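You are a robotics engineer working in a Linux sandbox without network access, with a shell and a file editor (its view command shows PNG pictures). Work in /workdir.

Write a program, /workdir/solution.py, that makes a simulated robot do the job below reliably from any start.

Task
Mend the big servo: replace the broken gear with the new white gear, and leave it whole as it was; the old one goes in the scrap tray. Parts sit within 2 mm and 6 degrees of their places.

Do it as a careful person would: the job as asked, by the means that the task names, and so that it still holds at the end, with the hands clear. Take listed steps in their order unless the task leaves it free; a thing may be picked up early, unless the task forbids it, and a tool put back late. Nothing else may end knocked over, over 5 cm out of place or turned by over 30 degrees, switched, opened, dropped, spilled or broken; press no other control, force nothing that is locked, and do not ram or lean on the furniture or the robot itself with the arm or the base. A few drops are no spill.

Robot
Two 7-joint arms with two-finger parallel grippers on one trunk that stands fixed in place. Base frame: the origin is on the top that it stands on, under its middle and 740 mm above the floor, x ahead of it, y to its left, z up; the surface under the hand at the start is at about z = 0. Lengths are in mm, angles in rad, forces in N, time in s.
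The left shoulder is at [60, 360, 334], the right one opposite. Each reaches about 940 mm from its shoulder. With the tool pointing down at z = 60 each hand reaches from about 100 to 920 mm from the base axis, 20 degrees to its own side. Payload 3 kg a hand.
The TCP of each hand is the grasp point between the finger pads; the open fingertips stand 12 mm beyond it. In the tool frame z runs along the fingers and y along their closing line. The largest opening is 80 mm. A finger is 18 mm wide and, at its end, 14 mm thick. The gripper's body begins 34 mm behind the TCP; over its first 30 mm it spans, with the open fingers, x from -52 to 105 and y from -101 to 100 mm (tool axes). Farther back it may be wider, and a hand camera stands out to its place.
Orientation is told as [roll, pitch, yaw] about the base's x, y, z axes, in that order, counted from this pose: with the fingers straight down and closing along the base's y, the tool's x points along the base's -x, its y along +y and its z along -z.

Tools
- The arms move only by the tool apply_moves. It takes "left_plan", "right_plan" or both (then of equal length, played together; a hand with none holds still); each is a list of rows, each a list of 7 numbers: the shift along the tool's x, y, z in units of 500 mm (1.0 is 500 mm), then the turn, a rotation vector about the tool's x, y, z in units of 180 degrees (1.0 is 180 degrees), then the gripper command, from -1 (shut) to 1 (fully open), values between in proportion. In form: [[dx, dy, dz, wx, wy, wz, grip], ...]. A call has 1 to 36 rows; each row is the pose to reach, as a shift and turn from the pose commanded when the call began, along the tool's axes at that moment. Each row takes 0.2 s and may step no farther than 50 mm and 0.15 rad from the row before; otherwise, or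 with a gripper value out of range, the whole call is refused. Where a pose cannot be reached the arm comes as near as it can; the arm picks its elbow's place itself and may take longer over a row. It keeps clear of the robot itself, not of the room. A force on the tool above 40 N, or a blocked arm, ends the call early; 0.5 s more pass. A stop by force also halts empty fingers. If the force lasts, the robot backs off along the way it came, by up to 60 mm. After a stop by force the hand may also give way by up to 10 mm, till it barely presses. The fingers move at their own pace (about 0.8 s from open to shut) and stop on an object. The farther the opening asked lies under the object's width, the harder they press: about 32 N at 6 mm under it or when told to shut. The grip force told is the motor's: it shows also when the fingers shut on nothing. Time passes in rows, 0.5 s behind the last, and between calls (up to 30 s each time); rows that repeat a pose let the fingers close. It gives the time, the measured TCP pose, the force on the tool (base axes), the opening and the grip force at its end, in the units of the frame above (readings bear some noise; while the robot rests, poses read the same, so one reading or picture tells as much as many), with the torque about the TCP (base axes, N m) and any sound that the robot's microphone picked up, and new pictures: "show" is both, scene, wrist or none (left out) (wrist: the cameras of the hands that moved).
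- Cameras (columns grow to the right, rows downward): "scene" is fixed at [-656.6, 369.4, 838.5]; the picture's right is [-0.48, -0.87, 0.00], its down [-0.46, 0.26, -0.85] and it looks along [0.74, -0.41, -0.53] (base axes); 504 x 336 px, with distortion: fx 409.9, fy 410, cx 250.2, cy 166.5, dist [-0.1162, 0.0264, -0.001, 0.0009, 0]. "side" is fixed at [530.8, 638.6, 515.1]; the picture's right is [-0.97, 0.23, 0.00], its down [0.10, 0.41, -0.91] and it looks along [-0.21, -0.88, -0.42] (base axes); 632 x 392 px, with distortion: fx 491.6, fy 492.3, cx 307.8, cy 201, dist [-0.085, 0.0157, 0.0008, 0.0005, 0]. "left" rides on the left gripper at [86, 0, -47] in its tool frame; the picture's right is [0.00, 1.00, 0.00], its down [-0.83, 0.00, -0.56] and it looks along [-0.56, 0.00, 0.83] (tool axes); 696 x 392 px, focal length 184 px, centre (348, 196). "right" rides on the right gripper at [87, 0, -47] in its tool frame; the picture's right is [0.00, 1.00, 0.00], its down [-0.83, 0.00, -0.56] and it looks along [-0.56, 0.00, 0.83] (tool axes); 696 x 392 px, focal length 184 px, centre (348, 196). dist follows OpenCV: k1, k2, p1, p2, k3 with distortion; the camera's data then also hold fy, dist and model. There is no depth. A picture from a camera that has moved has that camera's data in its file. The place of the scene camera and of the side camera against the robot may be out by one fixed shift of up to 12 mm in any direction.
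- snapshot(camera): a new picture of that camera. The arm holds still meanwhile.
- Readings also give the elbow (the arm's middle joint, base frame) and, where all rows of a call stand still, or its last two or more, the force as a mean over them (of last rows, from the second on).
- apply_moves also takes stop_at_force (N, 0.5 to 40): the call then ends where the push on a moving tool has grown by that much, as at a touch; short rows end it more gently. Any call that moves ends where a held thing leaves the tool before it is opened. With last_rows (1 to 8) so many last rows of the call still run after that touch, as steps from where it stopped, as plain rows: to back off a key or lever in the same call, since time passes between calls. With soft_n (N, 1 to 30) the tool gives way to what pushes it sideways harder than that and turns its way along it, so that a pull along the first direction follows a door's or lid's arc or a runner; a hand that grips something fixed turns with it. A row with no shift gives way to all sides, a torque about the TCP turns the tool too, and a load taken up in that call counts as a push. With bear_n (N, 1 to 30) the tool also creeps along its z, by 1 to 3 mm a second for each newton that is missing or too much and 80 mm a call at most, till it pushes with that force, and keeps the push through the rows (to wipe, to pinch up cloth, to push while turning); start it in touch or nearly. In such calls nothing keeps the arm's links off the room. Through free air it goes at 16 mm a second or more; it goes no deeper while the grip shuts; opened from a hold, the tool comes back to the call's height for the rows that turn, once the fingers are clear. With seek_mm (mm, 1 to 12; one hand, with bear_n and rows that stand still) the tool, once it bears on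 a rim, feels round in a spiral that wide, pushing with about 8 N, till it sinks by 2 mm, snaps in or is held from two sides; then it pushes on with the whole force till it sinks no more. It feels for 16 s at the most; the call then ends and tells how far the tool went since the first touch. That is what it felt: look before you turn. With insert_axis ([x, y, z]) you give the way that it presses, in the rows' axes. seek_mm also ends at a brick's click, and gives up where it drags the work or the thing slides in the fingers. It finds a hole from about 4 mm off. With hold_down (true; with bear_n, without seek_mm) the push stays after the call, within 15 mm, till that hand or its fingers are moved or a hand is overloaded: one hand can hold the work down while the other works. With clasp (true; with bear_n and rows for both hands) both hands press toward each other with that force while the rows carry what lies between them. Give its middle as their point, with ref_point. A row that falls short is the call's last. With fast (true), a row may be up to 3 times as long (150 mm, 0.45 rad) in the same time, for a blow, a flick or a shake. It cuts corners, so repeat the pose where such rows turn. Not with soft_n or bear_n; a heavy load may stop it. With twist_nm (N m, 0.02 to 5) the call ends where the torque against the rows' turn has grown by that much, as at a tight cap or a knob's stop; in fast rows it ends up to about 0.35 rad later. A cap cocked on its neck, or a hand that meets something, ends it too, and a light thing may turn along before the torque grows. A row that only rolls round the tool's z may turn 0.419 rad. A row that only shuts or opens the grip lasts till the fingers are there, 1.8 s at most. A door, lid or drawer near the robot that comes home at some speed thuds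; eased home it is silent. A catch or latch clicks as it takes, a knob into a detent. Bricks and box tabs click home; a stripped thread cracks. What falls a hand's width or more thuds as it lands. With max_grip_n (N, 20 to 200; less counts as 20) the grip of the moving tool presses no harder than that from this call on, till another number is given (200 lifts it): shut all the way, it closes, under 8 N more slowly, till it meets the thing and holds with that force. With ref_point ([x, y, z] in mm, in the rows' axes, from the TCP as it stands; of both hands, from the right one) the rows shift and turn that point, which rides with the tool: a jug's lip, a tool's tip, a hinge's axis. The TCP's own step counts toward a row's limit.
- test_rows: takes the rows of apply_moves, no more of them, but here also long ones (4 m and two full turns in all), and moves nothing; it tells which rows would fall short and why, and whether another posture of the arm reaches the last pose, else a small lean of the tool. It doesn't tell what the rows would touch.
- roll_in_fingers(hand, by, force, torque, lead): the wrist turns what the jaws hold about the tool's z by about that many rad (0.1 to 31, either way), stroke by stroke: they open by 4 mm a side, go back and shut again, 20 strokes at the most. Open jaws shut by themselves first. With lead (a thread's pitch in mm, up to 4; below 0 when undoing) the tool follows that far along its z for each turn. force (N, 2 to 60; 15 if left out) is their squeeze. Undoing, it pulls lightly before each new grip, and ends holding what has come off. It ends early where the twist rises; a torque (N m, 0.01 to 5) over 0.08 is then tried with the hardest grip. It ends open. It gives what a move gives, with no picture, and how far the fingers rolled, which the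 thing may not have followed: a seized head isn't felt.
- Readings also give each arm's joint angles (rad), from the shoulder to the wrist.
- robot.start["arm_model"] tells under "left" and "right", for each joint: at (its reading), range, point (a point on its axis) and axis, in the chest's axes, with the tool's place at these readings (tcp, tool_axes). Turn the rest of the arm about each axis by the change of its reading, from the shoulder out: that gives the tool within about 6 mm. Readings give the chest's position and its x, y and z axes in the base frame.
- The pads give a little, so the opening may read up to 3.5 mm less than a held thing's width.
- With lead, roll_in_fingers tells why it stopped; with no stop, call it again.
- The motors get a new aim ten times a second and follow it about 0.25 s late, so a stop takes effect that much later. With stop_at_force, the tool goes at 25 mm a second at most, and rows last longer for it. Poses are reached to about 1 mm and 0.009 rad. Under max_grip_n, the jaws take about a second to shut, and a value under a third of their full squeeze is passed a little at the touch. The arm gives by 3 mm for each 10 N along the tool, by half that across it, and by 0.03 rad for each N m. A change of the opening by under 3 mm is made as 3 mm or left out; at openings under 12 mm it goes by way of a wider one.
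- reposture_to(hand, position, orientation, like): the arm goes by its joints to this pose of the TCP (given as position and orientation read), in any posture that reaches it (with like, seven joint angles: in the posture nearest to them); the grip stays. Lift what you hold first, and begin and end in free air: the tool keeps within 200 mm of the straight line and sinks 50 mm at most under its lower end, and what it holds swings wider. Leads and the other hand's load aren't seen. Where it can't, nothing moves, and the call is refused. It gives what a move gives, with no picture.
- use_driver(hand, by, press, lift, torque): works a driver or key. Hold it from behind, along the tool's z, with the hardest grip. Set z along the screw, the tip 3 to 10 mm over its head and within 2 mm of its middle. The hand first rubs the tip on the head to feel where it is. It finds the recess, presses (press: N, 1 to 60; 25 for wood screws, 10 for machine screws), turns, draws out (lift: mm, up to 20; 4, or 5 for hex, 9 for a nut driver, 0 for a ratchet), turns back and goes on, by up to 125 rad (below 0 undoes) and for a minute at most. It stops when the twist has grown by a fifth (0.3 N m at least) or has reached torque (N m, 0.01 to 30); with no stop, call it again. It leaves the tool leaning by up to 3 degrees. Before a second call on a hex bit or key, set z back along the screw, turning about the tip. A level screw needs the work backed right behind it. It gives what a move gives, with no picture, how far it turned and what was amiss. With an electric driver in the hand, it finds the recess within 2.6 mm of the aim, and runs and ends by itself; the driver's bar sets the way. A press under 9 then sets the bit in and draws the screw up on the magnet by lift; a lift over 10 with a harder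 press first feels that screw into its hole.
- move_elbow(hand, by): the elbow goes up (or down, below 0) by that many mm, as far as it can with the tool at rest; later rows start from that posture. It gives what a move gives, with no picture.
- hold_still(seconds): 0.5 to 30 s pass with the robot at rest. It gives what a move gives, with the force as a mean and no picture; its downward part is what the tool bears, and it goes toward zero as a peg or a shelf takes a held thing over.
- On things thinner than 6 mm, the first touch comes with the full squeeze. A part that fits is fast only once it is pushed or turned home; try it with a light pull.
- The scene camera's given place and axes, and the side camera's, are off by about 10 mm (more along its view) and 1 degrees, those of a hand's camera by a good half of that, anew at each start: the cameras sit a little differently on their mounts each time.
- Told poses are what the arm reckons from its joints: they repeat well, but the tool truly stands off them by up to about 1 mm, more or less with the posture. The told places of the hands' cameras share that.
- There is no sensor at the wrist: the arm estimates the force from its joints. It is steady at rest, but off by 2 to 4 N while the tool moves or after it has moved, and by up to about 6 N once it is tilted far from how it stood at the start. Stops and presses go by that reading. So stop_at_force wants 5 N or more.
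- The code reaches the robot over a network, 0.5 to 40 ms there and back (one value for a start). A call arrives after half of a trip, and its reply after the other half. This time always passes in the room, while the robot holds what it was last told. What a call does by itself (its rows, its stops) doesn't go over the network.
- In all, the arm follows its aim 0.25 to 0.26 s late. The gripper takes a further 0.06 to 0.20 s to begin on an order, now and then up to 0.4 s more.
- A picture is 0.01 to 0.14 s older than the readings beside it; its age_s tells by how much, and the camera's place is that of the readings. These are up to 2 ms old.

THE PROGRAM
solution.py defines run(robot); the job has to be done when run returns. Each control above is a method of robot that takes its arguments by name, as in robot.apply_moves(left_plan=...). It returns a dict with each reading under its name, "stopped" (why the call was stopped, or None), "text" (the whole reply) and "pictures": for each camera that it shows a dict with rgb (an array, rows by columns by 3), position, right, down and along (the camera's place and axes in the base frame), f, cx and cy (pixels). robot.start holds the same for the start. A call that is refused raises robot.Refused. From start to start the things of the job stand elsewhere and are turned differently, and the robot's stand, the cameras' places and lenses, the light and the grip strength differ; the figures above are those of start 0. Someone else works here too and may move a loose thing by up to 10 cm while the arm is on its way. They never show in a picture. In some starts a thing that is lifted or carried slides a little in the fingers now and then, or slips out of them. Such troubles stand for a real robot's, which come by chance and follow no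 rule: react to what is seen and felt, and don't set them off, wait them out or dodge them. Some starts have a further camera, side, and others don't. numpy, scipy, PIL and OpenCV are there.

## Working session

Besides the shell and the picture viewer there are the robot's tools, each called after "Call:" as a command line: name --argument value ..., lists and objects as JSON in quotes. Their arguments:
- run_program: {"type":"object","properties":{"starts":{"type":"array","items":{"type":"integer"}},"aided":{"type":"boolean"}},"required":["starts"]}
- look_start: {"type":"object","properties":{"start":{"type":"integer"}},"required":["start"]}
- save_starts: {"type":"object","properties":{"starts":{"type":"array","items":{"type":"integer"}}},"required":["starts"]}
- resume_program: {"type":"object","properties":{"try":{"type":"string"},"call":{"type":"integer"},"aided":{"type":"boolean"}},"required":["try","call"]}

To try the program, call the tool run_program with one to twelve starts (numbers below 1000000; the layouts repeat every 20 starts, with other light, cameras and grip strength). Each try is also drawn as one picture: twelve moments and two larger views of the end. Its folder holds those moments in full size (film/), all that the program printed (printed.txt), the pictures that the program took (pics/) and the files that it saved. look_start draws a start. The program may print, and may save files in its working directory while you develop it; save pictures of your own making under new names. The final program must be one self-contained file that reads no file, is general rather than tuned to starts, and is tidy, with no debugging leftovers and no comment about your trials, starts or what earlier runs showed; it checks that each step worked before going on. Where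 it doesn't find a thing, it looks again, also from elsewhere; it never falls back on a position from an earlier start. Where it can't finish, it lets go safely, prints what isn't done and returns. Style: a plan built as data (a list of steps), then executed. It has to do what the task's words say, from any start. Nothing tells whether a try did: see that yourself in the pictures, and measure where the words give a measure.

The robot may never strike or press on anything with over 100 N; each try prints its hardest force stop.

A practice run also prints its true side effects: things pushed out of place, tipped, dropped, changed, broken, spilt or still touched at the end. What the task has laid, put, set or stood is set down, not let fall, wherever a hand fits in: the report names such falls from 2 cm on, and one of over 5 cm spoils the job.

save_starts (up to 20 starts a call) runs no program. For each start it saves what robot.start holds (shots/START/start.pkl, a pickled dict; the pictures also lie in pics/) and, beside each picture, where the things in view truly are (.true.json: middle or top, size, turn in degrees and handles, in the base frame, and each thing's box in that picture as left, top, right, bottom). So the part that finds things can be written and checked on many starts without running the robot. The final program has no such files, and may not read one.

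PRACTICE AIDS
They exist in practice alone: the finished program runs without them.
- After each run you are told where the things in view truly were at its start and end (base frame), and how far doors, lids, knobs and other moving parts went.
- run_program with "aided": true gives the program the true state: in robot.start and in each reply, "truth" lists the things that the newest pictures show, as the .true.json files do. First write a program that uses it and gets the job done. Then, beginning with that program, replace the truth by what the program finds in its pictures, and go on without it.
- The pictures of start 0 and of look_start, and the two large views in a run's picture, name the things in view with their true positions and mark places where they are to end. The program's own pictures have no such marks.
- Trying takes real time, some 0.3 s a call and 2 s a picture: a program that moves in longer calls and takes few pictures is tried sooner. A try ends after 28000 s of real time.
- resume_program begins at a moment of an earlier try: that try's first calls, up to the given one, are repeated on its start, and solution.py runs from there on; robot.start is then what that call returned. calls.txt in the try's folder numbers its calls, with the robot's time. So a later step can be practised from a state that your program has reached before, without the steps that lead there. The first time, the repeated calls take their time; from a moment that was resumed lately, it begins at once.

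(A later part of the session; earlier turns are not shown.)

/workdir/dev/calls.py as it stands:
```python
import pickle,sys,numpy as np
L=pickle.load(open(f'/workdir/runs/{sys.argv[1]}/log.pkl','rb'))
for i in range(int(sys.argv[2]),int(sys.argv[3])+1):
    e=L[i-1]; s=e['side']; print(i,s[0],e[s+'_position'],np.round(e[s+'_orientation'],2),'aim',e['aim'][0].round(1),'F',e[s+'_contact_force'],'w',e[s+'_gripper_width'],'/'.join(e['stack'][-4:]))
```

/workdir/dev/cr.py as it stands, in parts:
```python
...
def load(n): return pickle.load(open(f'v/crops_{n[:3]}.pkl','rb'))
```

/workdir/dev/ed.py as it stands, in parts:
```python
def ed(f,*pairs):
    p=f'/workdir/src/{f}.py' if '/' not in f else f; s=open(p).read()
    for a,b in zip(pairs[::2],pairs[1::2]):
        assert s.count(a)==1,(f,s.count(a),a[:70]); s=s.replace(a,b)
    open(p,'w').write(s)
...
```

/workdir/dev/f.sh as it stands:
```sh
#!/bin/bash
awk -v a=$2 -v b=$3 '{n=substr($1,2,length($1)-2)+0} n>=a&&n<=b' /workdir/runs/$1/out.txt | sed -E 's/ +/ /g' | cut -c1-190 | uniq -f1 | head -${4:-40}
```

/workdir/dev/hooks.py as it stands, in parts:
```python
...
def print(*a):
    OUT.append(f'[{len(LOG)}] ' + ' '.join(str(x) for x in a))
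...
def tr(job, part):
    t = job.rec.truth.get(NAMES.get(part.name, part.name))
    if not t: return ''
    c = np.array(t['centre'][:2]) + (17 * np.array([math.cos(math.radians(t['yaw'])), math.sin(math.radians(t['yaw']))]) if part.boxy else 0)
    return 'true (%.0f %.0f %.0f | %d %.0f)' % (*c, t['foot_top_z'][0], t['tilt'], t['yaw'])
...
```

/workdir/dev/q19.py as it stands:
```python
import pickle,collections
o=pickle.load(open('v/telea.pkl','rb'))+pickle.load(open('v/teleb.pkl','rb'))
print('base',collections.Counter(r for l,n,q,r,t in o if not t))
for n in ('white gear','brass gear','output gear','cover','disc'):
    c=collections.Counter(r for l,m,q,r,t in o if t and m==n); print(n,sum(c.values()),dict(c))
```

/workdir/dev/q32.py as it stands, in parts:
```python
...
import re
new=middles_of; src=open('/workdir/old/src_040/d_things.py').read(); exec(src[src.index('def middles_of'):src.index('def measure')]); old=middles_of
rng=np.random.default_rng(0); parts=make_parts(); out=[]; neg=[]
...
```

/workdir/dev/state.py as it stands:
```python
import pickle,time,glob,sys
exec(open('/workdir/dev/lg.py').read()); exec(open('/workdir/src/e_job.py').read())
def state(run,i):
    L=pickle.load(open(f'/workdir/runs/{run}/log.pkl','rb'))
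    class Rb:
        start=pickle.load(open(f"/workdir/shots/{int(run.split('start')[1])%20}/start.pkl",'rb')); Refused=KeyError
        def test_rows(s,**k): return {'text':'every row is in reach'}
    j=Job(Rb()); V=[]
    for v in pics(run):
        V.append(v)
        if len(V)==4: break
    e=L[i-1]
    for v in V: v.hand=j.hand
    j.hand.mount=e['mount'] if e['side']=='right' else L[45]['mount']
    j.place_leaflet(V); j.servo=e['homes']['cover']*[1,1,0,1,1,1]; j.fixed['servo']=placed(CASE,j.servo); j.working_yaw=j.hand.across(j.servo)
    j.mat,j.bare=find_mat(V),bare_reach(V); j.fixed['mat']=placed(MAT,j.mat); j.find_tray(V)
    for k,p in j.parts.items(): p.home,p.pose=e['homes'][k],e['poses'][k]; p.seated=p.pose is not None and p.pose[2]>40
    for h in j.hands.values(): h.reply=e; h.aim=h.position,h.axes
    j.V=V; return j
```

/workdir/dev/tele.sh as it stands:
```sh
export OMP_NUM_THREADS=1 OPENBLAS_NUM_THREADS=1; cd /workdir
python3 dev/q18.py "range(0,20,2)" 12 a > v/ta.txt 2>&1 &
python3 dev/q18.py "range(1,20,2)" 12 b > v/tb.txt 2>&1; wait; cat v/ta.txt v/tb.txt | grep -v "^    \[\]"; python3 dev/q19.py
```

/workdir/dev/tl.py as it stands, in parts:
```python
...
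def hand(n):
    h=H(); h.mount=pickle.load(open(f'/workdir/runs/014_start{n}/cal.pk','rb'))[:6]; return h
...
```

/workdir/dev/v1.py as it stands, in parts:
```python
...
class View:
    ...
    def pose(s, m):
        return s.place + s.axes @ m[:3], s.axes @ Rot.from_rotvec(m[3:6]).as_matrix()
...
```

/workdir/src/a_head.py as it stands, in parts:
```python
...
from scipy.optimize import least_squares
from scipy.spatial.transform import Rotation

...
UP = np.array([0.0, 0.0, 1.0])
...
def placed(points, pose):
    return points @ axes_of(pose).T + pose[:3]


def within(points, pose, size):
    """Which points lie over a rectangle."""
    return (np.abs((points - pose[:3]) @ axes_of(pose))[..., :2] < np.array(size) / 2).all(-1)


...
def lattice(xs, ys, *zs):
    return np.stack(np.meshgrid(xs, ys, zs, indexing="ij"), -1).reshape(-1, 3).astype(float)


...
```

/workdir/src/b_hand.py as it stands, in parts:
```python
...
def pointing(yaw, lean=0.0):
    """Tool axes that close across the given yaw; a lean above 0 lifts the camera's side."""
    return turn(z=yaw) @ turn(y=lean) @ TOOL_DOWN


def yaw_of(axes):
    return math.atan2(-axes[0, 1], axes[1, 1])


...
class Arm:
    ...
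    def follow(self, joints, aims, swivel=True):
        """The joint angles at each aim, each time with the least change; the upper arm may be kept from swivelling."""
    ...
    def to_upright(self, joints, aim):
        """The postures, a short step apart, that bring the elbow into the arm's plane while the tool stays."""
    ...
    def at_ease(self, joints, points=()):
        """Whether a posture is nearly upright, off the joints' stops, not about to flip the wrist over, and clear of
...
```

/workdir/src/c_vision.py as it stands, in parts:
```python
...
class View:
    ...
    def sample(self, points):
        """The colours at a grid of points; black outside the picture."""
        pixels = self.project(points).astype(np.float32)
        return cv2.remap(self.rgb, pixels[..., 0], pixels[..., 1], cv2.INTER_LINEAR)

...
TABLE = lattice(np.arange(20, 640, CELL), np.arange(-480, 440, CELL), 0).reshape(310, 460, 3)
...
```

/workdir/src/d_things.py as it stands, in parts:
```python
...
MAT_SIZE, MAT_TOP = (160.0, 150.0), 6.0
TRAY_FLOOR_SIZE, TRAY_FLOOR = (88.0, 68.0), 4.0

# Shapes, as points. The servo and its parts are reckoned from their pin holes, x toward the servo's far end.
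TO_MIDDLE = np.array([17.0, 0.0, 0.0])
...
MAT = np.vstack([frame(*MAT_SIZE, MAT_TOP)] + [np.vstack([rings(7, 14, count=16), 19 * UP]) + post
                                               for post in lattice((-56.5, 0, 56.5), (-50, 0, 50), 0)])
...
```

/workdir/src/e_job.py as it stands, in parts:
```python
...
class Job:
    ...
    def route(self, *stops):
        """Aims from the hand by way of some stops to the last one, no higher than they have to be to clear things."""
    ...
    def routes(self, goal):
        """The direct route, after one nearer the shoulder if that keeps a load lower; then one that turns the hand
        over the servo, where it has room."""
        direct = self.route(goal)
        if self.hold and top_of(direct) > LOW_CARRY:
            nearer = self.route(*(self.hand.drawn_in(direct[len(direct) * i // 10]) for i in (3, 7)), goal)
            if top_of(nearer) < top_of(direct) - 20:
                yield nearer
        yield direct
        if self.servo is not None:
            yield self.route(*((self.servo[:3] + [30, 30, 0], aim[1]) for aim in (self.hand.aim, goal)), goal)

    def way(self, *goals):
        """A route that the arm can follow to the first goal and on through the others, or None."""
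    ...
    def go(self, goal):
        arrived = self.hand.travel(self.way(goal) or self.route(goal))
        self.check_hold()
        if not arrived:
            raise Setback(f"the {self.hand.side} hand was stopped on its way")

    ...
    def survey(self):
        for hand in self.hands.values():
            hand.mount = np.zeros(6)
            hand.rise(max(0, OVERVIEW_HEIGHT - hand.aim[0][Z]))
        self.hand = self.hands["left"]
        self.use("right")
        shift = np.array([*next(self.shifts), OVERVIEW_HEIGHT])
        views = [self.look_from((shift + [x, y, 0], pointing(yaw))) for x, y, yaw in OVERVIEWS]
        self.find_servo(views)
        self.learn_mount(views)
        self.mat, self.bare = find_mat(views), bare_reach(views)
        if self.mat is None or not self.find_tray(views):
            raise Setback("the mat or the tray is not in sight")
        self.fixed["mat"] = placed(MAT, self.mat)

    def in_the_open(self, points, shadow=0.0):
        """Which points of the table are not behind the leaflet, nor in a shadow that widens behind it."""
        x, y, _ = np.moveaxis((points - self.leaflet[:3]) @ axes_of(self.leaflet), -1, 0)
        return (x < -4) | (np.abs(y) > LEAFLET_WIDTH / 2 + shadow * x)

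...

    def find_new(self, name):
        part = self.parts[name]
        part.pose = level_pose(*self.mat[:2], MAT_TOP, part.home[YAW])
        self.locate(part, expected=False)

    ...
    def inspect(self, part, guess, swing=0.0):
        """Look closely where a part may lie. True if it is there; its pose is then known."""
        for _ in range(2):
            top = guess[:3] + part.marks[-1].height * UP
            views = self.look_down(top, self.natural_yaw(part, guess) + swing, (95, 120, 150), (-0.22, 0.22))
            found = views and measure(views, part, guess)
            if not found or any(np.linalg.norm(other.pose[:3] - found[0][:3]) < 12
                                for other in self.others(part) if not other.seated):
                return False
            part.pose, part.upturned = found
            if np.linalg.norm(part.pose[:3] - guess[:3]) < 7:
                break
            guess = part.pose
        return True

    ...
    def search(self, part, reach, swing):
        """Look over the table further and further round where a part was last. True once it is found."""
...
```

View /tmp/a.png

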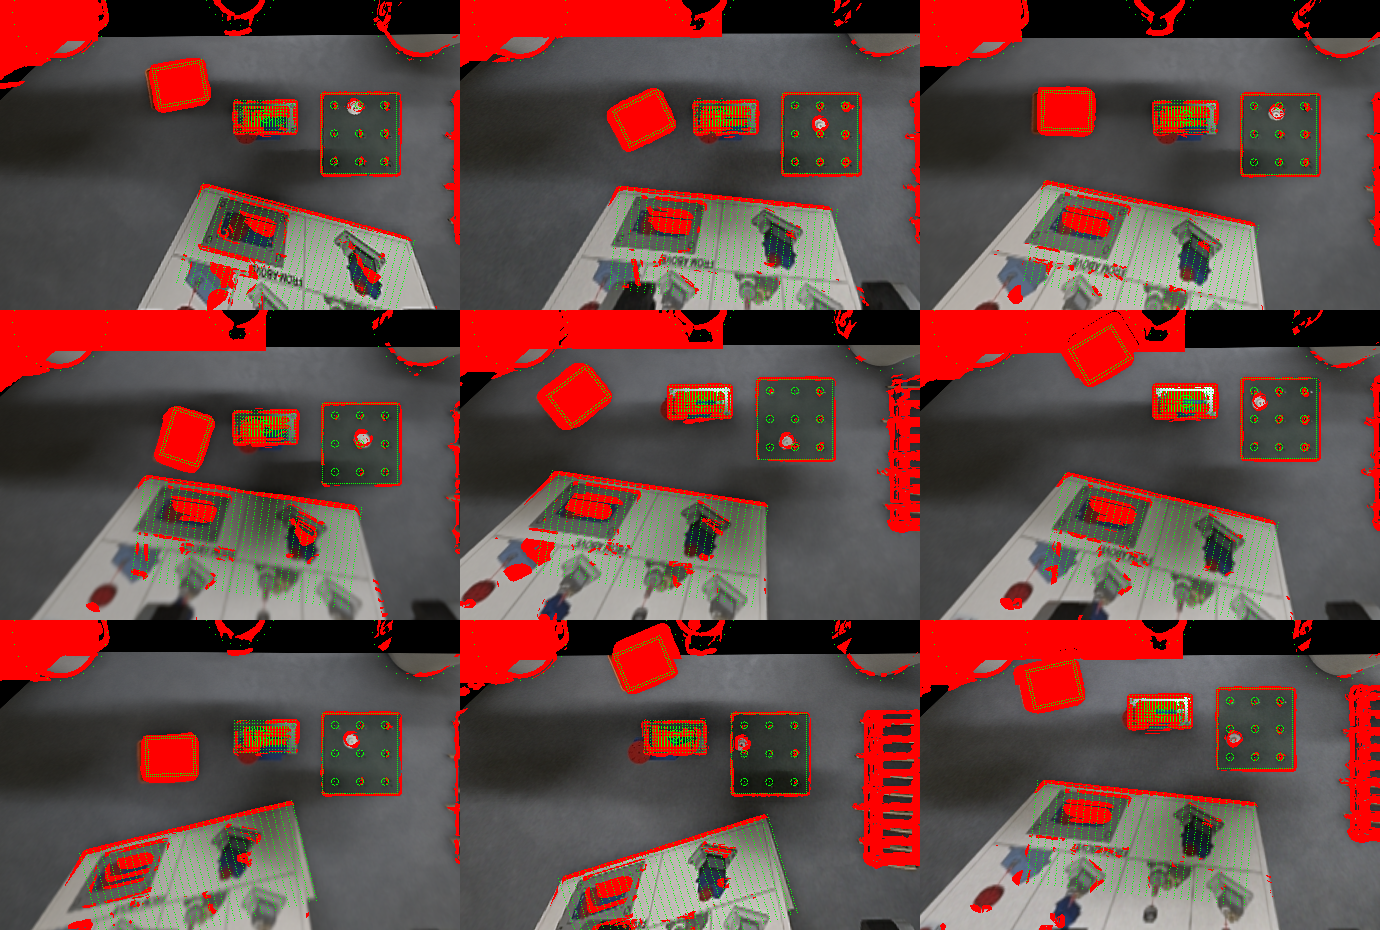

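```bash
cd /workdir; dev/f.sh 048_start289 903 930 30; python3 dev/calls.py 048_start289 903 922 | cut -c1-150; python3 - <<'E'
import glob,re,numpy as np
d={}
for f in glob.glob('/workdir/runs/04[0-8]*/out.txt'):
    for l in open(f):
        m=re.search(r'inspect (.*) True \((\S+) (\S+) (\S+) \| (\S+) (\S+) .*true \((\S+) (\S+) (\S+) \| (\S+)',l)
        if m and float(m[10])==0 and abs(float(m[2])-float(m[7]))<3 and abs(float(m[3])-float(m[8]))<3:
            d.setdefault((m[1],float(m[9])),[]).append(float(m[4])-float(m[9]))
for k,v in sorted(d.items()):
    if len(v)>4: print(k,len(v),np.percentile(v,[0,5,25,50,75,95,100]).round(1))
E
```

```text
[903] MOVED number one rib [336.0, 422.0, 18.0] -> [337.0, 422.0, 18.0] tilt 7 tcp [438.5, 304.9, 63.0] take_off/fetch/locate/locate/search/look_down/look_from/go/travel/play
[906] >> Search output gear 280 False
[906] Stopped: the output gear is not to be seen lying flat anywhere. Not done: take the output gear off; take the brass gear off; put the broken gear in the tray; put the white gear on; put
[922] STOP e tool passed its limit at 40 N (the readings are from after the stop) [619.4, 8.2, 262.4] _run_module_as_main/_run_code/run/run/rest/go/travel/play
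903 r [438.5, 304.9, 63.0] [-0.  -0.  -2.1] aim [377.4 391.2  29.8] F [-0.6, -0.2, 1.0] w 80.0 look_from/go/travel/play
904 r [438.5, 304.9, 63.0] [-0.  -0.  -2.1] aim [438.3 305.5  63. ] F [-0.6, -0.2, 1.0] w 80.0 search/look_down/look_from/look
905 r [449.6, 394.0, 69.6] [ 0.    0.45 -2.09] aim [438.3 305.5  63. ] F [-1.6, -0.3, 0.0] w 80.0 look_from/go/travel/play
906 r [449.6, 394.0, 69.6] [ 0.    0.45 -2.09] aim [449.4 394.6  69.8] F [-1.6, -0.3, 0.0] w 80.0 search/look_down/look_from/look
907 r [449.8, 393.5, 108.8] [ 0.    0.45 -2.09] aim [449.4 394.6  69.8] F [-0.7, -0.5, -0.5] w 80.0 recover/rise/move/play
908 r [449.5, 395.0, 110.3] [-0.01  0.45 -2.1 ] aim [449.4 394.6 109.8] F [-0.3, 0.0, -0.8] w 80.0 run/run/recover/raise_elbow
909 r [575.6, 193.9, 270.4] [-0.01  0.34  3.14] aim [449.4 394.6 109.8] F [-1.6, 0.1, 0.7] w 80.0 rest/go/travel/play
910 r [575.7, 193.9, 270.0] [0.   0.34 3.14] aim [575.8 193.8 269.8] F [-0.8, 0.6, 0.0] w 80.0 rest/go/travel/raise_elbow
911 r [584.3, 173.0, 270.6] [0.   0.32 3.04] aim [575.8 193.8 269.8] F [-1.0, 0.5, 1.0] w 80.0 rest/go/travel/play
912 r [592.0, 152.1, 269.5] [0.   0.31 2.94] aim [584.3 172.9 269.8] F [-0.7, 0.5, 1.0] w 80.0 rest/go/travel/play
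913 r [599.0, 131.5, 262.5] [-0.    0.3   2.82] aim [592.  151.9 269.8] F [0.2, -0.5, 0.9] w 80.0 rest/go/travel/play
914 r [605.1, 110.5, 262.1] [-0.    0.29  2.72] aim [599.  131.  261.8] F [-0.9, -1.1, 0.3] w 80.0 rest/go/travel/play
915 r [610.7, 89.2, 261.3] [-0.    0.28  2.62] aim [605.3 110.  261.8] F [-1.5, -0.5, 0.6] w 80.0 rest/go/travel/play
916 r [610.8, 89.1, 261.5] [-0.    0.28  2.62] aim [610.7  89.1 261.8] F [-1.0, -1.1, 0.9] w 80.0 rest/go/travel/raise_elbow
917 r [615.1, 68.5, 262.6] [0.   0.26 2.52] aim [610.7  89.1 261.8] F [-1.5, -0.4, 0.3] w 80.0 rest/go/travel/play
918 r [619.5, 47.6, 262.0] [-0.    0.26  2.41] aim [615.5  68.2 261.8] F [-0.8, 0.3, 0.8] w 80.0 rest/go/travel/play
919 r [622.7, 26.9, 262.3] [-0.    0.25  2.3 ] aim [619.6  47.4 261.8] F [0.4, -0.3, 0.3] w 80.0 rest/go/travel/play
920 r [622.5, 26.9, 262.1] [-0.    0.25  2.31] aim [622.9  26.7 261.8] F [-0.8, -0.1, -0.1] w 80.0 rest/go/travel/raise_elbow
921 r [619.8, 13.2, 262.4] [-0.01  0.25  2.24] aim [622.9  26.7 261.8] F [-6.3, 4.8, -1.1] w 80.0 rest/go/travel/play
922 r [619.4, 8.2, 262.4] [-0.02  0.26  2.23] aim [625.5   6.2 261.8] F [-1.3, -1.4, 0.5] w 80.0 rest/go/travel/play
('brass gear', 0.0) 131 [-0.7 -0.3  0.3  0.5  0.9  1.4  1.9]
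('broken gear', 4.0) 120 [-1.9 -0.8 -0.5 -0.2  0.2  0.5  1. ]
('cover', 0.0) 139 [-1.2  0.2  0.7  1.   1.4  1.9  2.5]
('disc', 0.0) 150 [-0.9 -0.4  0.   0.3  0.6  1.   1.6]
('output gear', 0.0) 132 [-1.  -0.6 -0.2  0.2  0.5  0.9  1.7]
('white gear', 0.0) 26 [-1.1 -1.  -0.5 -0.1  0.1  0.4  0.8]
('white gear', 6.0) 89 [-1.4 -1.1 -0.7 -0.3  0.   0.5  0.9]
```

```bash
cd /workdir; cat > dev/q41.py <<'E'
exec(open('/workdir/dev/state.py').read())
j=state('048_start289',908); h=j.hand; h.opening=80
for aims in j.routes(h.resting):
    a=aims[::-1][::math.ceil(len(aims)/34)][::-1]
    post=list(h.arm.follow(h.arm.to_upright(h.joints,h.aim)[-1],[h.aim,*a],swivel=False))
    print(len(aims),''.join('01'[int(h.arm.at_ease(q,j.fixed['leaflet']))] for q in post))
    for q,x in list(zip(post[1:],a))[::3]: print('  ',x[0].round(),q.round(2),h.arm.at_ease(q),h.arm.at_ease(q,j.fixed['leaflet']))
E
python3 dev/q41.py; grep -A3 'Stopped' runs/048_start289/out.txt | cut -c1-150
```

```text
45 111111110000000000000111
   [450. 395. 130.] [ 1.06  1.04  0.05  1.11 -0.1   0.54 -3.04] True True
   [508. 319. 270.] [ 0.97  0.73  0.05  1.27 -0.24  0.77 -2.64] True True
   [574. 199. 270.] [ 0.84  0.6   0.05  1.43 -0.35  0.91 -2.11] True True
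   [614.  77. 262.] [ 0.69  0.51  0.05  1.56 -0.34  1.02 -1.66] False False
   [629. -44. 262.] [ 0.52  0.4   0.05  1.71 -0.25  1.09 -1.26] False False
   [ 622. -157.  214.] [ 0.33  0.32  0.05  1.94 -0.16  0.97 -0.86] False False
   [ 594. -259.  279.] [ 0.15  0.08  0.05  2.1  -0.05  1.03 -0.49] False False
   [ 549. -347.  429.] [-0.02 -0.22  0.05  2.06  0.01  1.31 -0.08] True True
78 111110001111111111111111111
   [424. 353. 110.] [ 1.06  0.9   0.05  1.44 -0.13  0.36 -3.  ] True True
   [314. 164. 110.] [ 0.94  0.43  0.05  2.28 -0.95 -0.02 -2.26] True True
   [234.  13. 110.] [ 0.91  0.12  0.05  2.62 -1.91  0.06 -1.1 ] False False
   [234.  13. 110.] [ 1.11  0.08  0.05  2.67 -0.77  0.45 -1.05] True True
   [234.  13. 110.] [ 1.11  0.11  0.05  2.58 -0.24  0.61 -0.5 ] True True
   [234.  13. 110.] [1.08 0.09 0.05 2.64 0.05 0.5  0.28] True True
   [274.  -1. 110.] [ 0.98  0.08  0.05  2.67 -0.01  0.39  1.04] True True
   [ 436. -120.  270.] [ 0.52 -0.22  0.05  2.49  0.01  0.87  0.56] True True
   [ 531. -311.  404.] [ 0.05 -0.27  0.05  2.18  0.01  1.23  0.09] True True
[906] Stopped: the output gear is not to be seen lying flat anywhere. Not done: take the output gear off; take the brass gear off; put the broken gear
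[922]    STOP e tool passed its limit at 40 N (the readings are from after the stop) [619.4, 8.2, 262.4] _run_module_as_main/_run_code/run/run/rest/go
```

```bash
cd /workdir; cat > dev/q42.py <<'E'
import pickle,glob,sys,collections,re
C=collections.Counter(); n=0
for d in sorted(glob.glob('/workdir/runs/'+sys.argv[1])):
    try: L=pickle.load(open(d+'/log.pkl','rb'))
    except Exception: continue
    calls=[l.split()[-1] for l in open(d+'/calls.txt') if re.match(r'\s*\d',l)]
    real=[i for i,c in enumerate(calls) if c!='test_rows']
    if len(real)!=len(L): print(d,'mismatch',len(real),len(L)); continue
    n+=1
    for k,e in enumerate(L):
        if 'go' in e['stack'] and (k==0 or L[k-1]['stack'][:e['stack'].index('go')+1]!=e['stack'][:e['stack'].index('go')+1]):
            if real[k]==0 or calls[real[k]-1]!='test_rows':
                C['/'.join(e['stack'][:e['stack'].index('go')][-3:])+' '+e['side']]+=1; print(d[-12:],k+1,'/'.join(e['stack']),L[k-1][e['side']+'_position']) if 'survey' not in e['stack'] else 0
print(n,C)
E
python3 dev/q42.py '04[5-8]*'
```

```text
045_start253 351 put_on/fetch/locate/inspect/look_down/go/travel/play [331.2, -201.9, 60.6]
048_start289 909 _run_module_as_main/_run_code/run/run/rest/go/travel/play [449.5, 395.0, 110.3]
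36 Counter({'locate/inspect/look_down right': 1, 'run/run/rest right': 1})
```

```bash
cd /workdir; for r in 025 026 027 033 034 035 037 038 039 040 041 045 046 048; do for f in runs/${r}_*/out.txt; do [ -f $f ] && grep -H 'left the tool' $f | sed -E 's/runs\///; s/\/out.txt//; s/ +/ /g; s/STOP.*tool//' | while read l; do n=$(echo $l | sed -E 's/.*:\[([0-9]+)\].*/\1/'); echo "$l | $(grep -E "^\[$n\] setback" $f | cut -d' ' -f4-5) | $(tail -1 $f | cut -d' ' -f2-5)"; done; done; done | cut -c1-170; for r in 025 026 027 033 034 035 037 038 039 040 041 045 046 048; do ls -d runs/${r}_*; done | wc -l
```

```text
025_start103:[137]  [500.8, -260.3, 26.4] take_off/set_down/move/play | brass gear | The servo is mended.
025_start104:[136]  [371.9, -85.6, 178.0] take_off/set_down/go/travel/play | brass gear | The servo is mended.
025_start104:[207]  [420.2, -280.1, 31.4] take_off/set_down/move/play | brass gear | The servo is mended.
026_start113:[144]  [358.8, -160.2, 42.2] take_off/set_down/go/travel/play | brass gear | The servo is mended.
026_start134:[58]  [374.7, -290.3, 39.6] take_off/set_down/go/travel/play | disc slipped | The servo is mended.
027_start118:[256]  [246.0, 115.0, 71.7] put_on/go/travel/play | brass gear | The servo is mended.
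027_start136:[104]  [252.8, 32.7, 105.5] take_off/fetch/take/rise/move/play | output gear | Stopped: the output gear
033_start130:[291]  [359.9, 160.2, 49.1] put_on/fetch/take/rise/move/play | output gear | The servo is mended.
033_start132:[245]  [370.3, -247.8, 55.4] put_on/go/travel/play | white gear | The servo is mended.
033_start135:[324]  [360.1, 99.2, 50.5] put_on/fetch/take/rise/move/play | output gear | The servo is mended.
033_start135:[352]  [293.0, 62.3, 98.8] put_on/go/travel/play | output gear | The servo is mended.
035_start174:[466]  [398.8, -289.7, 48.9] put_on/go/travel/play | disc slipped | The servo is mended.
040_start191:[91]  [139.6, -60.1, 59.2] take_off/set_down/go/travel/play | cover slipped | The servo is mended.
040_start312:[54]  [419.2, -255.4, 49.1] take_off/set_down/go/travel/play | disc slipped | The servo is mended.
045_start256:[281]  [219.9, 117.2, 57.1] put_on/go/travel/play | white gear | The servo is mended.
046_start261:[90]  [399.6, -320.4, 58.5] take_off/set_down/go/travel/play | cover slipped | The servo is mended.
048_start273:[158]  [343.5, -237.3, 51.2] take_off/set_down/go/travel/play | brass gear | The servo is mended.
048_start289:[127]  [237.4, 104.9, 61.4] take_off/set_down/go/travel/play | output gear |    STOP
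048_start290:[234]  [182.9, 217.1, 57.2] put_on/fetch/take/rise/move/play | white gear | The servo is mended.
127
```

```bash
cd /workdir; cp -r src old/src_048; cat dev/ed.py; cat dev/lg.py | head -20; cat > /tmp/p.py <<'E'
exec(open('dev/ed.py').read())
ed('e_job', '''        if self.servo is not None:
            yield self.route(*((self.servo[:3] + [30, 30, 0], aim[1]) for aim in (self.hand.aim, goal)), goal)
''', '''        if self.servo is not None:
            middle = self.servo[:3] + [30, 30, 0]
            yield self.route(*((middle, pointing(yaw_of(aim[1]))) for aim in (self.hand.aim, goal)), goal)
''',
'''self.way(goal) or self.route(goal))''', '''self.way(goal) or list(self.routes(goal))[-1])''',
'''        self.fixed["mat"] = placed(MAT, self.mat)
''', '''        self.fixed["mat"] = placed(MAT, self.mat)
        self.fixed["clutter"] = self.clutter(views)
''',
'''    def find_new(self, name):
''', '''    def clutter(self, views):
        """Points over whatever else stands on the table, and over its unmapped end."""
        known = cKDTree(np.vstack([points[:, :2] for name, points in self.fixed.items() if name != "clutter"]))
        shown = np.any([view.sample(TABLE).min(-1) > 0 for view in views], 0)
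        strange = shown & (self.bare == 0) & self.in_the_open(TABLE, 0.8) & (known.query(TABLE[..., :2])[0] > 40)
        strange = cv2.dilate(strange.astype(np.uint8), np.ones((15, 15))) > 0
        beyond = lattice(TABLE[::8, 0, X], TABLE[0, -1, Y] + np.arange(0, 120, 16), 0)
        return np.vstack([TABLE[::5, ::5][strange[::5, ::5]], beyond]) + CLUTTER_HEIGHT * UP

    def find_new(self, name):
''',
'''            part.pose, part.upturned = found
''', '''            part.pose, part.upturned = found
            if not part.tilted:     # it cannot lie deeper than what bears it
                part.pose[Z] = max(part.pose[Z], MAT_TOP * within(part.pose[:3], self.mat, MAT_SIZE) - 0.3)
''')
ed('a_head', '''from scipy.spatial.transform''', '''from scipy.spatial import cKDTree
from scipy.spatial.transform''')
ed('d_things', '''TRAY_FLOOR_SIZE, TRAY_FLOOR = (88.0, 68.0), 4.0
''', '''TRAY_FLOOR_SIZE, TRAY_FLOOR = (88.0, 68.0), 4.0
CLUTTER_HEIGHT = 32.0   # allowed for other things that lie on the table
''')
E
python3 /tmp/p.py; sed -i "s/j.find_tray(V)$/j.find_tray(V); j.fixed['clutter']=j.clutter(V)/" dev/state.py; grep -n clutter dev/state.py | wc -l; cat dev/q18.py | head -40
cat > dev/q40.py <<'E'
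exec(open('/workdir/dev/state.py').read())
ims=[]
for run in sys.argv[1:]:
    j=state(run,60)
    im=np.clip(np.mean([v.sample(TABLE) for v in j.V[2:3]],0),0,255).astype(np.uint8)[...,::-1].copy()
    for q in j.fixed['clutter']:
        i,k_=int((q[0]-20)/2),int((q[1]+480)/2)
        cv2.circle(im,(k_,i),1,(0,0,255),-1)
    L=pickle.load(open(f'/workdir/runs/{run}/log.pkl','rb')); tr={}
    for e in L[:40]:
        for t in e.get('truth') or []:
            if 'rib' in t['name']: tr[t['name']]=t
    for t in tr.values():
        x,y,_=t['centre']; h=t['size'][1]/2
        cv2.line(im,(int((y-h+480)/2),int((x-20)/2)),(int((y+h+480)/2),int((x-20)/2)),(0,255,0),1)
    cv2.putText(im,run[-3:]+' %d'%len(j.fixed['clutter']),(5,300),0,0.6,(255,255,255)); ims.append(im)
cv2.imwrite('/tmp/a.png',np.vstack([np.hstack(ims[i:i+4]) for i in range(0,len(ims),4)]))
E
python3 dev/q40.py $(ls runs | grep -E '^048_') 046_start261 046_start263 046_start264 046_start266 046_start267 047_start268 047_start271 047_start272
```

```text
def ed(f,*pairs):
    p=f'/workdir/src/{f}.py' if '/' not in f else f; s=open(p).read()
    for a,b in zip(pairs[::2],pairs[1::2]):
        assert s.count(a)==1,(f,s.count(a),a[:70]); s=s.replace(a,b)
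    open(p,'w').write(s)
def cut(f,a,b,new):
    p=f'/workdir/src/{f}.py'; s=open(p).read(); i=s.index(a); j=s.index(b,i) if b else len(s)
    open(p,'w').write(s[:i]+new+s[j:])
import pickle,time,glob,sys
for f in sorted(glob.glob('/workdir/src/[a-d]_*.py')): exec(open(f).read())
NAMES = {'disc': 'servo disc', 'cover': 'gear cover'}
class H: pass
def pics(run):
    L=pickle.load(open(f'/workdir/runs/{run}/log.pkl','rb'))
    for i,e in enumerate(L):
        for k,p in e['pictures'].items():
            h=H(); h.mount=e['mount'] if i>40 else L[45]['mount']
            v=View({**p,'rgb':cv2.imdecode(p['rgb'],-1)},h)
            v.e=e; v.i=i+1; v.run=run; v.stack='/'.join(e['stack']); s=e['side']
            v.tcp=np.array(e[s+'_position']); v.R=Rotation.from_euler('xyz', e[s+'_orientation']).as_matrix() @ TOOL_DOWN
            v.truth={t['name']:t for t in e.get('truth') or [] if 'centre' in t}
            yield v
def top(v,xy,z,half=24,res=0.3):
    g=np.arange(-half,half,res); G=np.stack(np.meshgrid(g+xy[0],g+xy[1],[z],indexing='ij'),-1)[:,:,0]
    px=v.project(G).astype(np.float32)
    return cv2.remap(v.rgb,px[...,0],px[...,1],cv2.INTER_CUBIC)
def gam(im,g=0.7): return 255*(np.clip(im,0,255)/255)**g
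def lab(im,t):
1
# offline study: parts moved by someone else
exec(open('dev/sim.py').read())
N=int(sys.argv[2]); out=[]
for lay in eval(sys.argv[1]):
    j=setup(lay); rnd=random.Random(lay)
    print(lay,{k[:3]:tuple(p.pose[:2].round().astype(int).tolist()) for k,p in j.parts.items()},flush=True)
    for n in ('white gear','brass gear','output gear','cover','disc'):
        p=j.parts[n]; j.go((j.servo[:3]+130*UP,pointing(j.working_yaw))); s=snap(j); k=0; base=trial(j,p); restore(j,s)
        out.append((lay,n,p.pose,base,0))
        for _ in range(200):
            if k>=(N if n!='white gear' else 0): break
            a,d=rnd.uniform(0,6.283),rnd.uniform(30,100); pose=p.pose*[1,1,0,0,0,1]+level_pose(d*math.cos(a),d*math.sin(a),0,rnd.uniform(-.5,.5))
            P=placed(p.shape,pose); O=j.obstacles(but=p)
            onmat=within(P,j.mat,MAT_SIZE)
            if onmat.any() and not onmat.all(): continue
            if onmat.all(): pose[Z]=6
            if np.linalg.norm(P[::3,None,:2]-O[None,:,:2],axis=-1).min()<5 or within(pose[:3],j.tray,(100,80)) or pose[Y]>400 or pose[X]<-40: continue
            p.pose=pose; k+=1; r=trial(j,p); restore(j,s); out.append((lay,n,pose,r,1))
        p.pose,p.seated=p.home,True
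    print('   ',[(n[:3],tuple(q[:2].round().astype(int).tolist()),r) for l,n,q,r,_ in out if l==lay and not r.endswith('ok')],flush=True)
    pickle.dump(out,open(f'v/tele{sys.argv[3]}.pkl','wb'))
```

View /tmp/a.png

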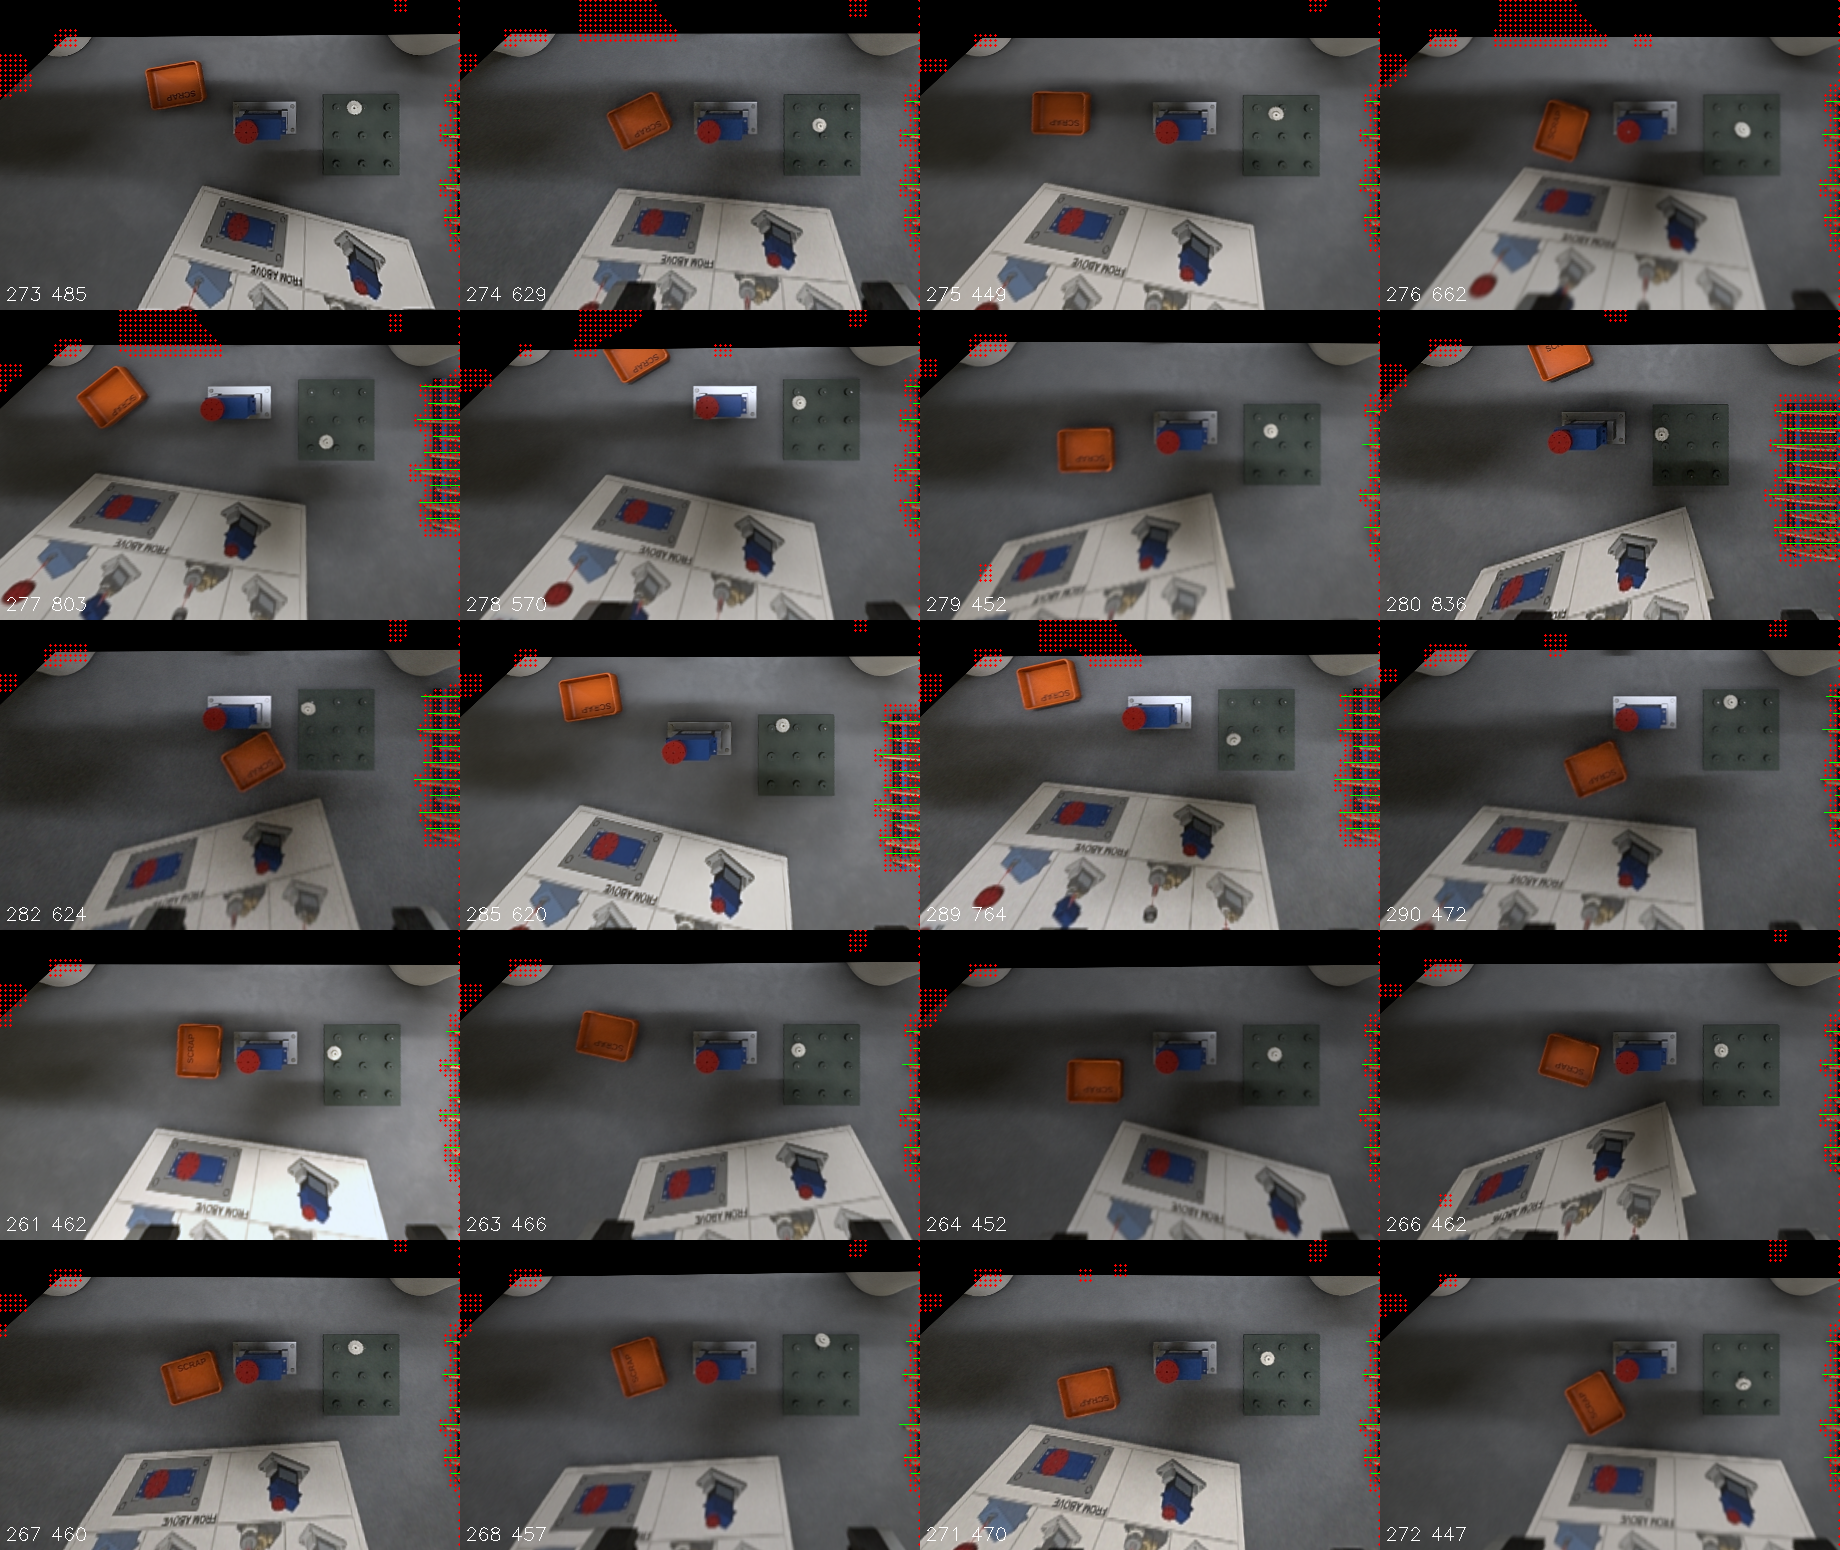

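```bash
cd /workdir; cat > /tmp/p.py <<'E'
exec(open('dev/ed.py').read())
ed('e_job', '''shown = np.any([view.sample(TABLE).min(-1) > 0 for view in views], 0)''', '''shown = sum(view.sample(TABLE).min(-1) > 0 for view in views) > 2''')
E
python3 /tmp/p.py; python3 dev/q40.py $(ls runs | grep -E '^048_') 046_start261 046_start263 046_start264 046_start266 046_start267 047_start268 047_start271 047_start272; python3 -c "
import cv2; cv2.imwrite('/tmp/a.png',cv2.resize(cv2.imread('/tmp/a.png'),None,fx=.7,fy=.7,interpolation=cv2.INTER_AREA))"; grep -n "find_tray\|bare" dev/sim.py
```

```text
17:def snap(j): return {k:(p.pose,p.seated) for k,p in j.parts.items()},{k:(h.aim,h.reply) for k,h in j.hands.items()},j.bare.copy()
21:    j.bare=s[2].copy(); j.hold=None; j.hand=j.hands['right']
```

View /tmp/a.png

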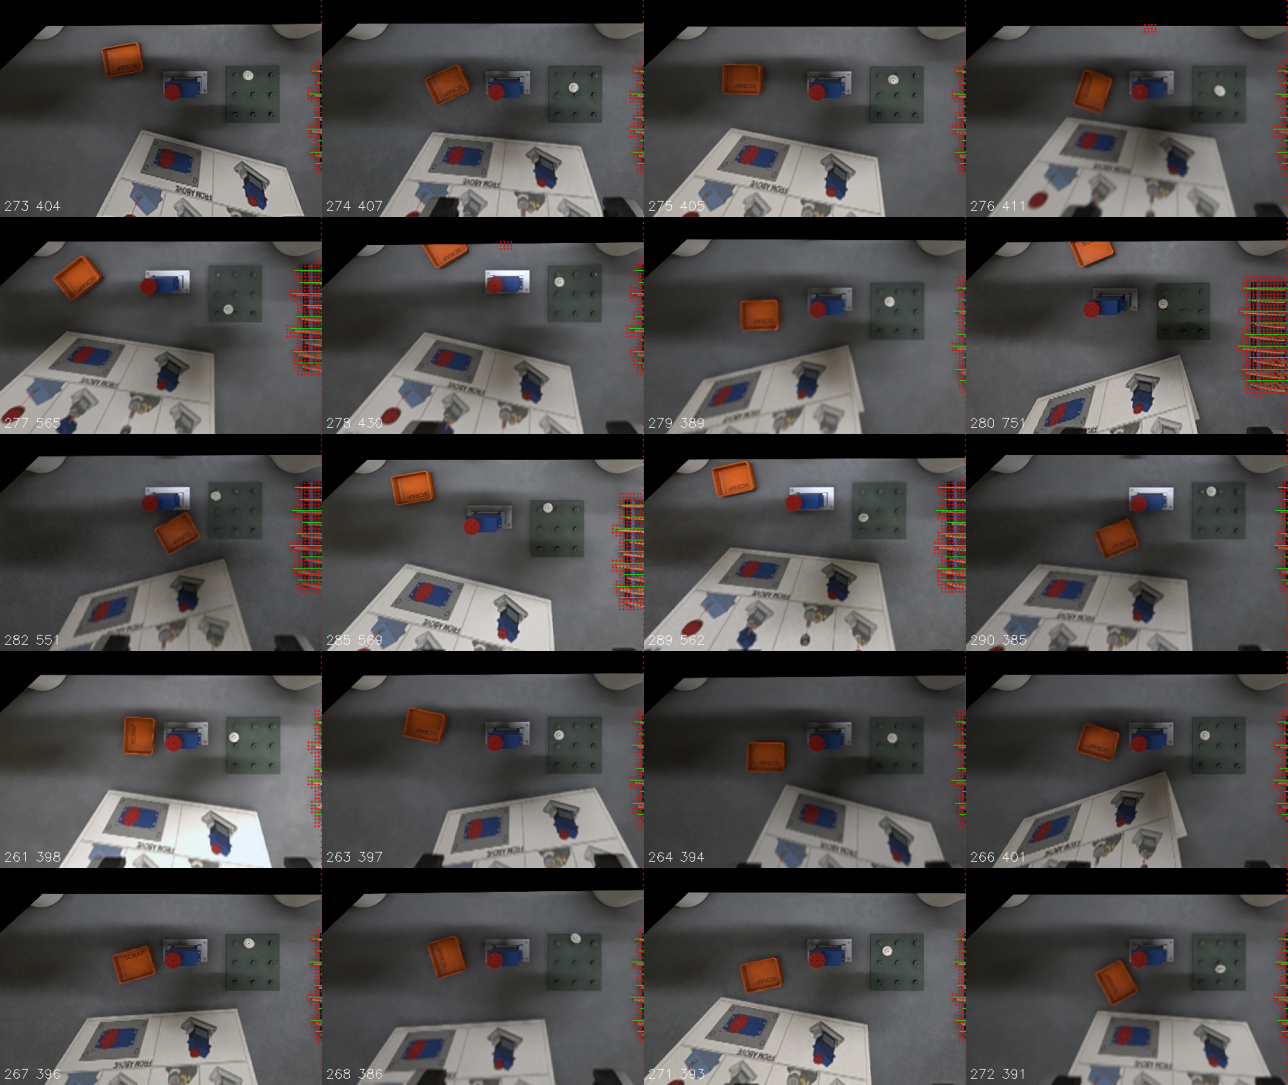

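```bash
cd /workdir; head -16 dev/sim.py | cut -c1-220; time bash dev/tele.sh 2>&1 | cut -c1-230
```

```text
# offline study: parts moved by someone else
exec(open('dev/state.py').read())
import random
def fake(j):
    def put(h,aims):
        q=h.joints
        for q in h.arm.follow(h.arm.to_upright(q,h.aim)[-1],aims[::2]+aims[-1:],swivel=False): pass
        h.aim=aims[-1]; h.reply={**h.reply,h.side+'_position':h.aim[0],h.side+'_orientation':Rotation.from_matrix(h.aim[1]@TOOL_DOWN).as_euler('xyz'),h.side+'_joint angles':q}
        return True
    for h in j.hands.values():
        h.travel=lambda aims,h=h: put(h,aims); h.look=lambda:1
    j.check_hold=lambda:None
def pick(j,p,c):
    j.go(c[1]); j.hand.opening=0; j.hold=Hold(p,c[0],j.hand); p.seated=False; j.hand.travel(j.hand.path(j.hand.aim,raised(c[1],40),25.))
def drop(j,aim):
    j.go(aim); j.hold.part.pose=j.hold.pose_at(aim)*[1,1,0,1,1,1]; j.hold=None; j.hand.opening=80; j.hand.travel(j.hand.path(j.hand.aim,raised(aim,35),25.))
0 {'dis': (380, -140), 'cov': (400, -257), 'out': (160, 100), 'bra': (300, 260), 'bro': (108, -111), 'whi': (288, 139)}
2 {'dis': (340, -100), 'cov': (360, -217), 'out': (280, -100), 'bra': (360, -40), 'bro': (295, 30), 'whi': (237, 190)}
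4 {'dis': (440, -240), 'cov': (148, 105), 'out': (480, -300), 'bra': (420, -300), 'bro': (312, -121), 'whi': (287, 238)}
6 {'dis': (360, -160), 'cov': (148, 105), 'out': (400, -240), 'bra': (180, -60), 'bro': (273, -92), 'whi': (287, 239)}
8 {'dis': (360, -80), 'cov': (148, 105), 'out': (380, -160), 'bra': (380, 20), 'bro': (269, -112), 'whi': (289, 240)}
10 {'dis': (320, 80), 'cov': (200, -97), 'out': (380, 260), 'bra': (340, -160), 'bro': (309, -42), 'whi': (238, 239)}
    [('cov', (159, -94), 'wrongway')]
12 {'dis': (440, -240), 'cov': (148, 105), 'out': (480, -300), 'bra': (420, -300), 'bro': (337, -43), 'whi': (288, 239)}
14 {'dis': (420, -300), 'cov': (148, 105), 'out': (340, -40), 'bra': (480, -300), 'bro': (256, -113), 'whi': (288, 239)}
16 {'dis': (140, 140), 'cov': (400, -357), 'out': (180, -40), 'bra': (120, 80), 'bro': (274, -107), 'whi': (287, 240)}
18 {'dis': (260, -80), 'cov': (335, 89), 'out': (300, -40), 'bra': (400, -320), 'bro': (109, -119), 'whi': (237, 238)}
1 {'dis': (140, 140), 'cov': (400, -337), 'out': (360, 100), 'bra': (360, -60), 'bro': (256, -77), 'whi': (287, 237)}
3 {'dis': (340, -100), 'cov': (440, -297), 'out': (360, -20), 'bra': (380, -200), 'bro': (229, -176), 'whi': (288, 239)}
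5 {'dis': (320, -120), 'cov': (120, 123), 'out': (380, 60), 'bra': (340, 0), 'bro': (173, -208), 'whi': (288, 189)}
7 {'dis': (140, 140), 'cov': (154, -69), 'out': (340, -180), 'bra': (340, 20), 'bro': (289, -87), 'whi': (287, 240)}
9 {'dis': (280, -100), 'cov': (80, 163), 'out': (280, 60), 'bra': (280, 320), 'bro': (149, -211), 'whi': (238, 190)}
11 {'dis': (140, 140), 'cov': (154, -69), 'out': (360, 100), 'bra': (340, 0), 'bro': (318, -134), 'whi': (288, 239)}
13 {'dis': (440, -240), 'cov': (148, 105), 'out': (480, -300), 'bra': (380, -200), 'bro': (189, -119), 'whi': (288, 238)}
15 {'dis': (300, -80), 'cov': (148, 105), 'out': (360, 100), 'bra': (200, -60), 'bro': (241, -186), 'whi': (288, 239)}
17 {'dis': (300, -100), 'cov': (400, 263), 'out': (300, 40), 'bra': (240, -100), 'bro': (192, -243), 'whi': (237, 189)}
19 {'dis': (140, 140), 'cov': (154, -69), 'out': (340, -40), 'bra': (380, -220), 'bro': (292, -140), 'whi': (287, 239)}
    [('cov', (120, -65), 'wrongway')]
base Counter({'ok': 100})
white gear 0 {}
brass gear 240 {'ok': 186, 'L-0.3ok': 2, 'R-0.2ok': 9, 'R-0.3ok': 8, 'Lok': 19, 'LLok': 6, 'L+0.7ok': 2, 'R+0.7ok': 4, 'R+0.4ok': 2, 'R+0.5ok': 1, 'L+0.5Lok': 1}
output gear 240 {'ok': 211, 'Lok': 11, 'R+0.4ok': 3, 'R-0.2ok': 8, 'R-0.3ok': 7}
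cover 240 {'ok': 149, 'Lok': 25, 'R3ok': 26, 'R2ok': 25, 'R1ok': 3, 'R+0.73ok': 4, 'wrongway': 2, 'R-0.3ok': 1, 'R-0.22ok': 2, 'Rok': 3}
disc 240 {'ok': 205, 'R+0.7ok': 6, 'R-0.2ok': 8, 'L+0.7ok': 1, 'Lok': 11, 'R-0.3ok': 4, 'R+0.4ok': 2, 'L-0.3ok': 1, 'R+0.5ok': 2}
real	3m28.564s
user	6m26.136s
sys	0m0.538s
```

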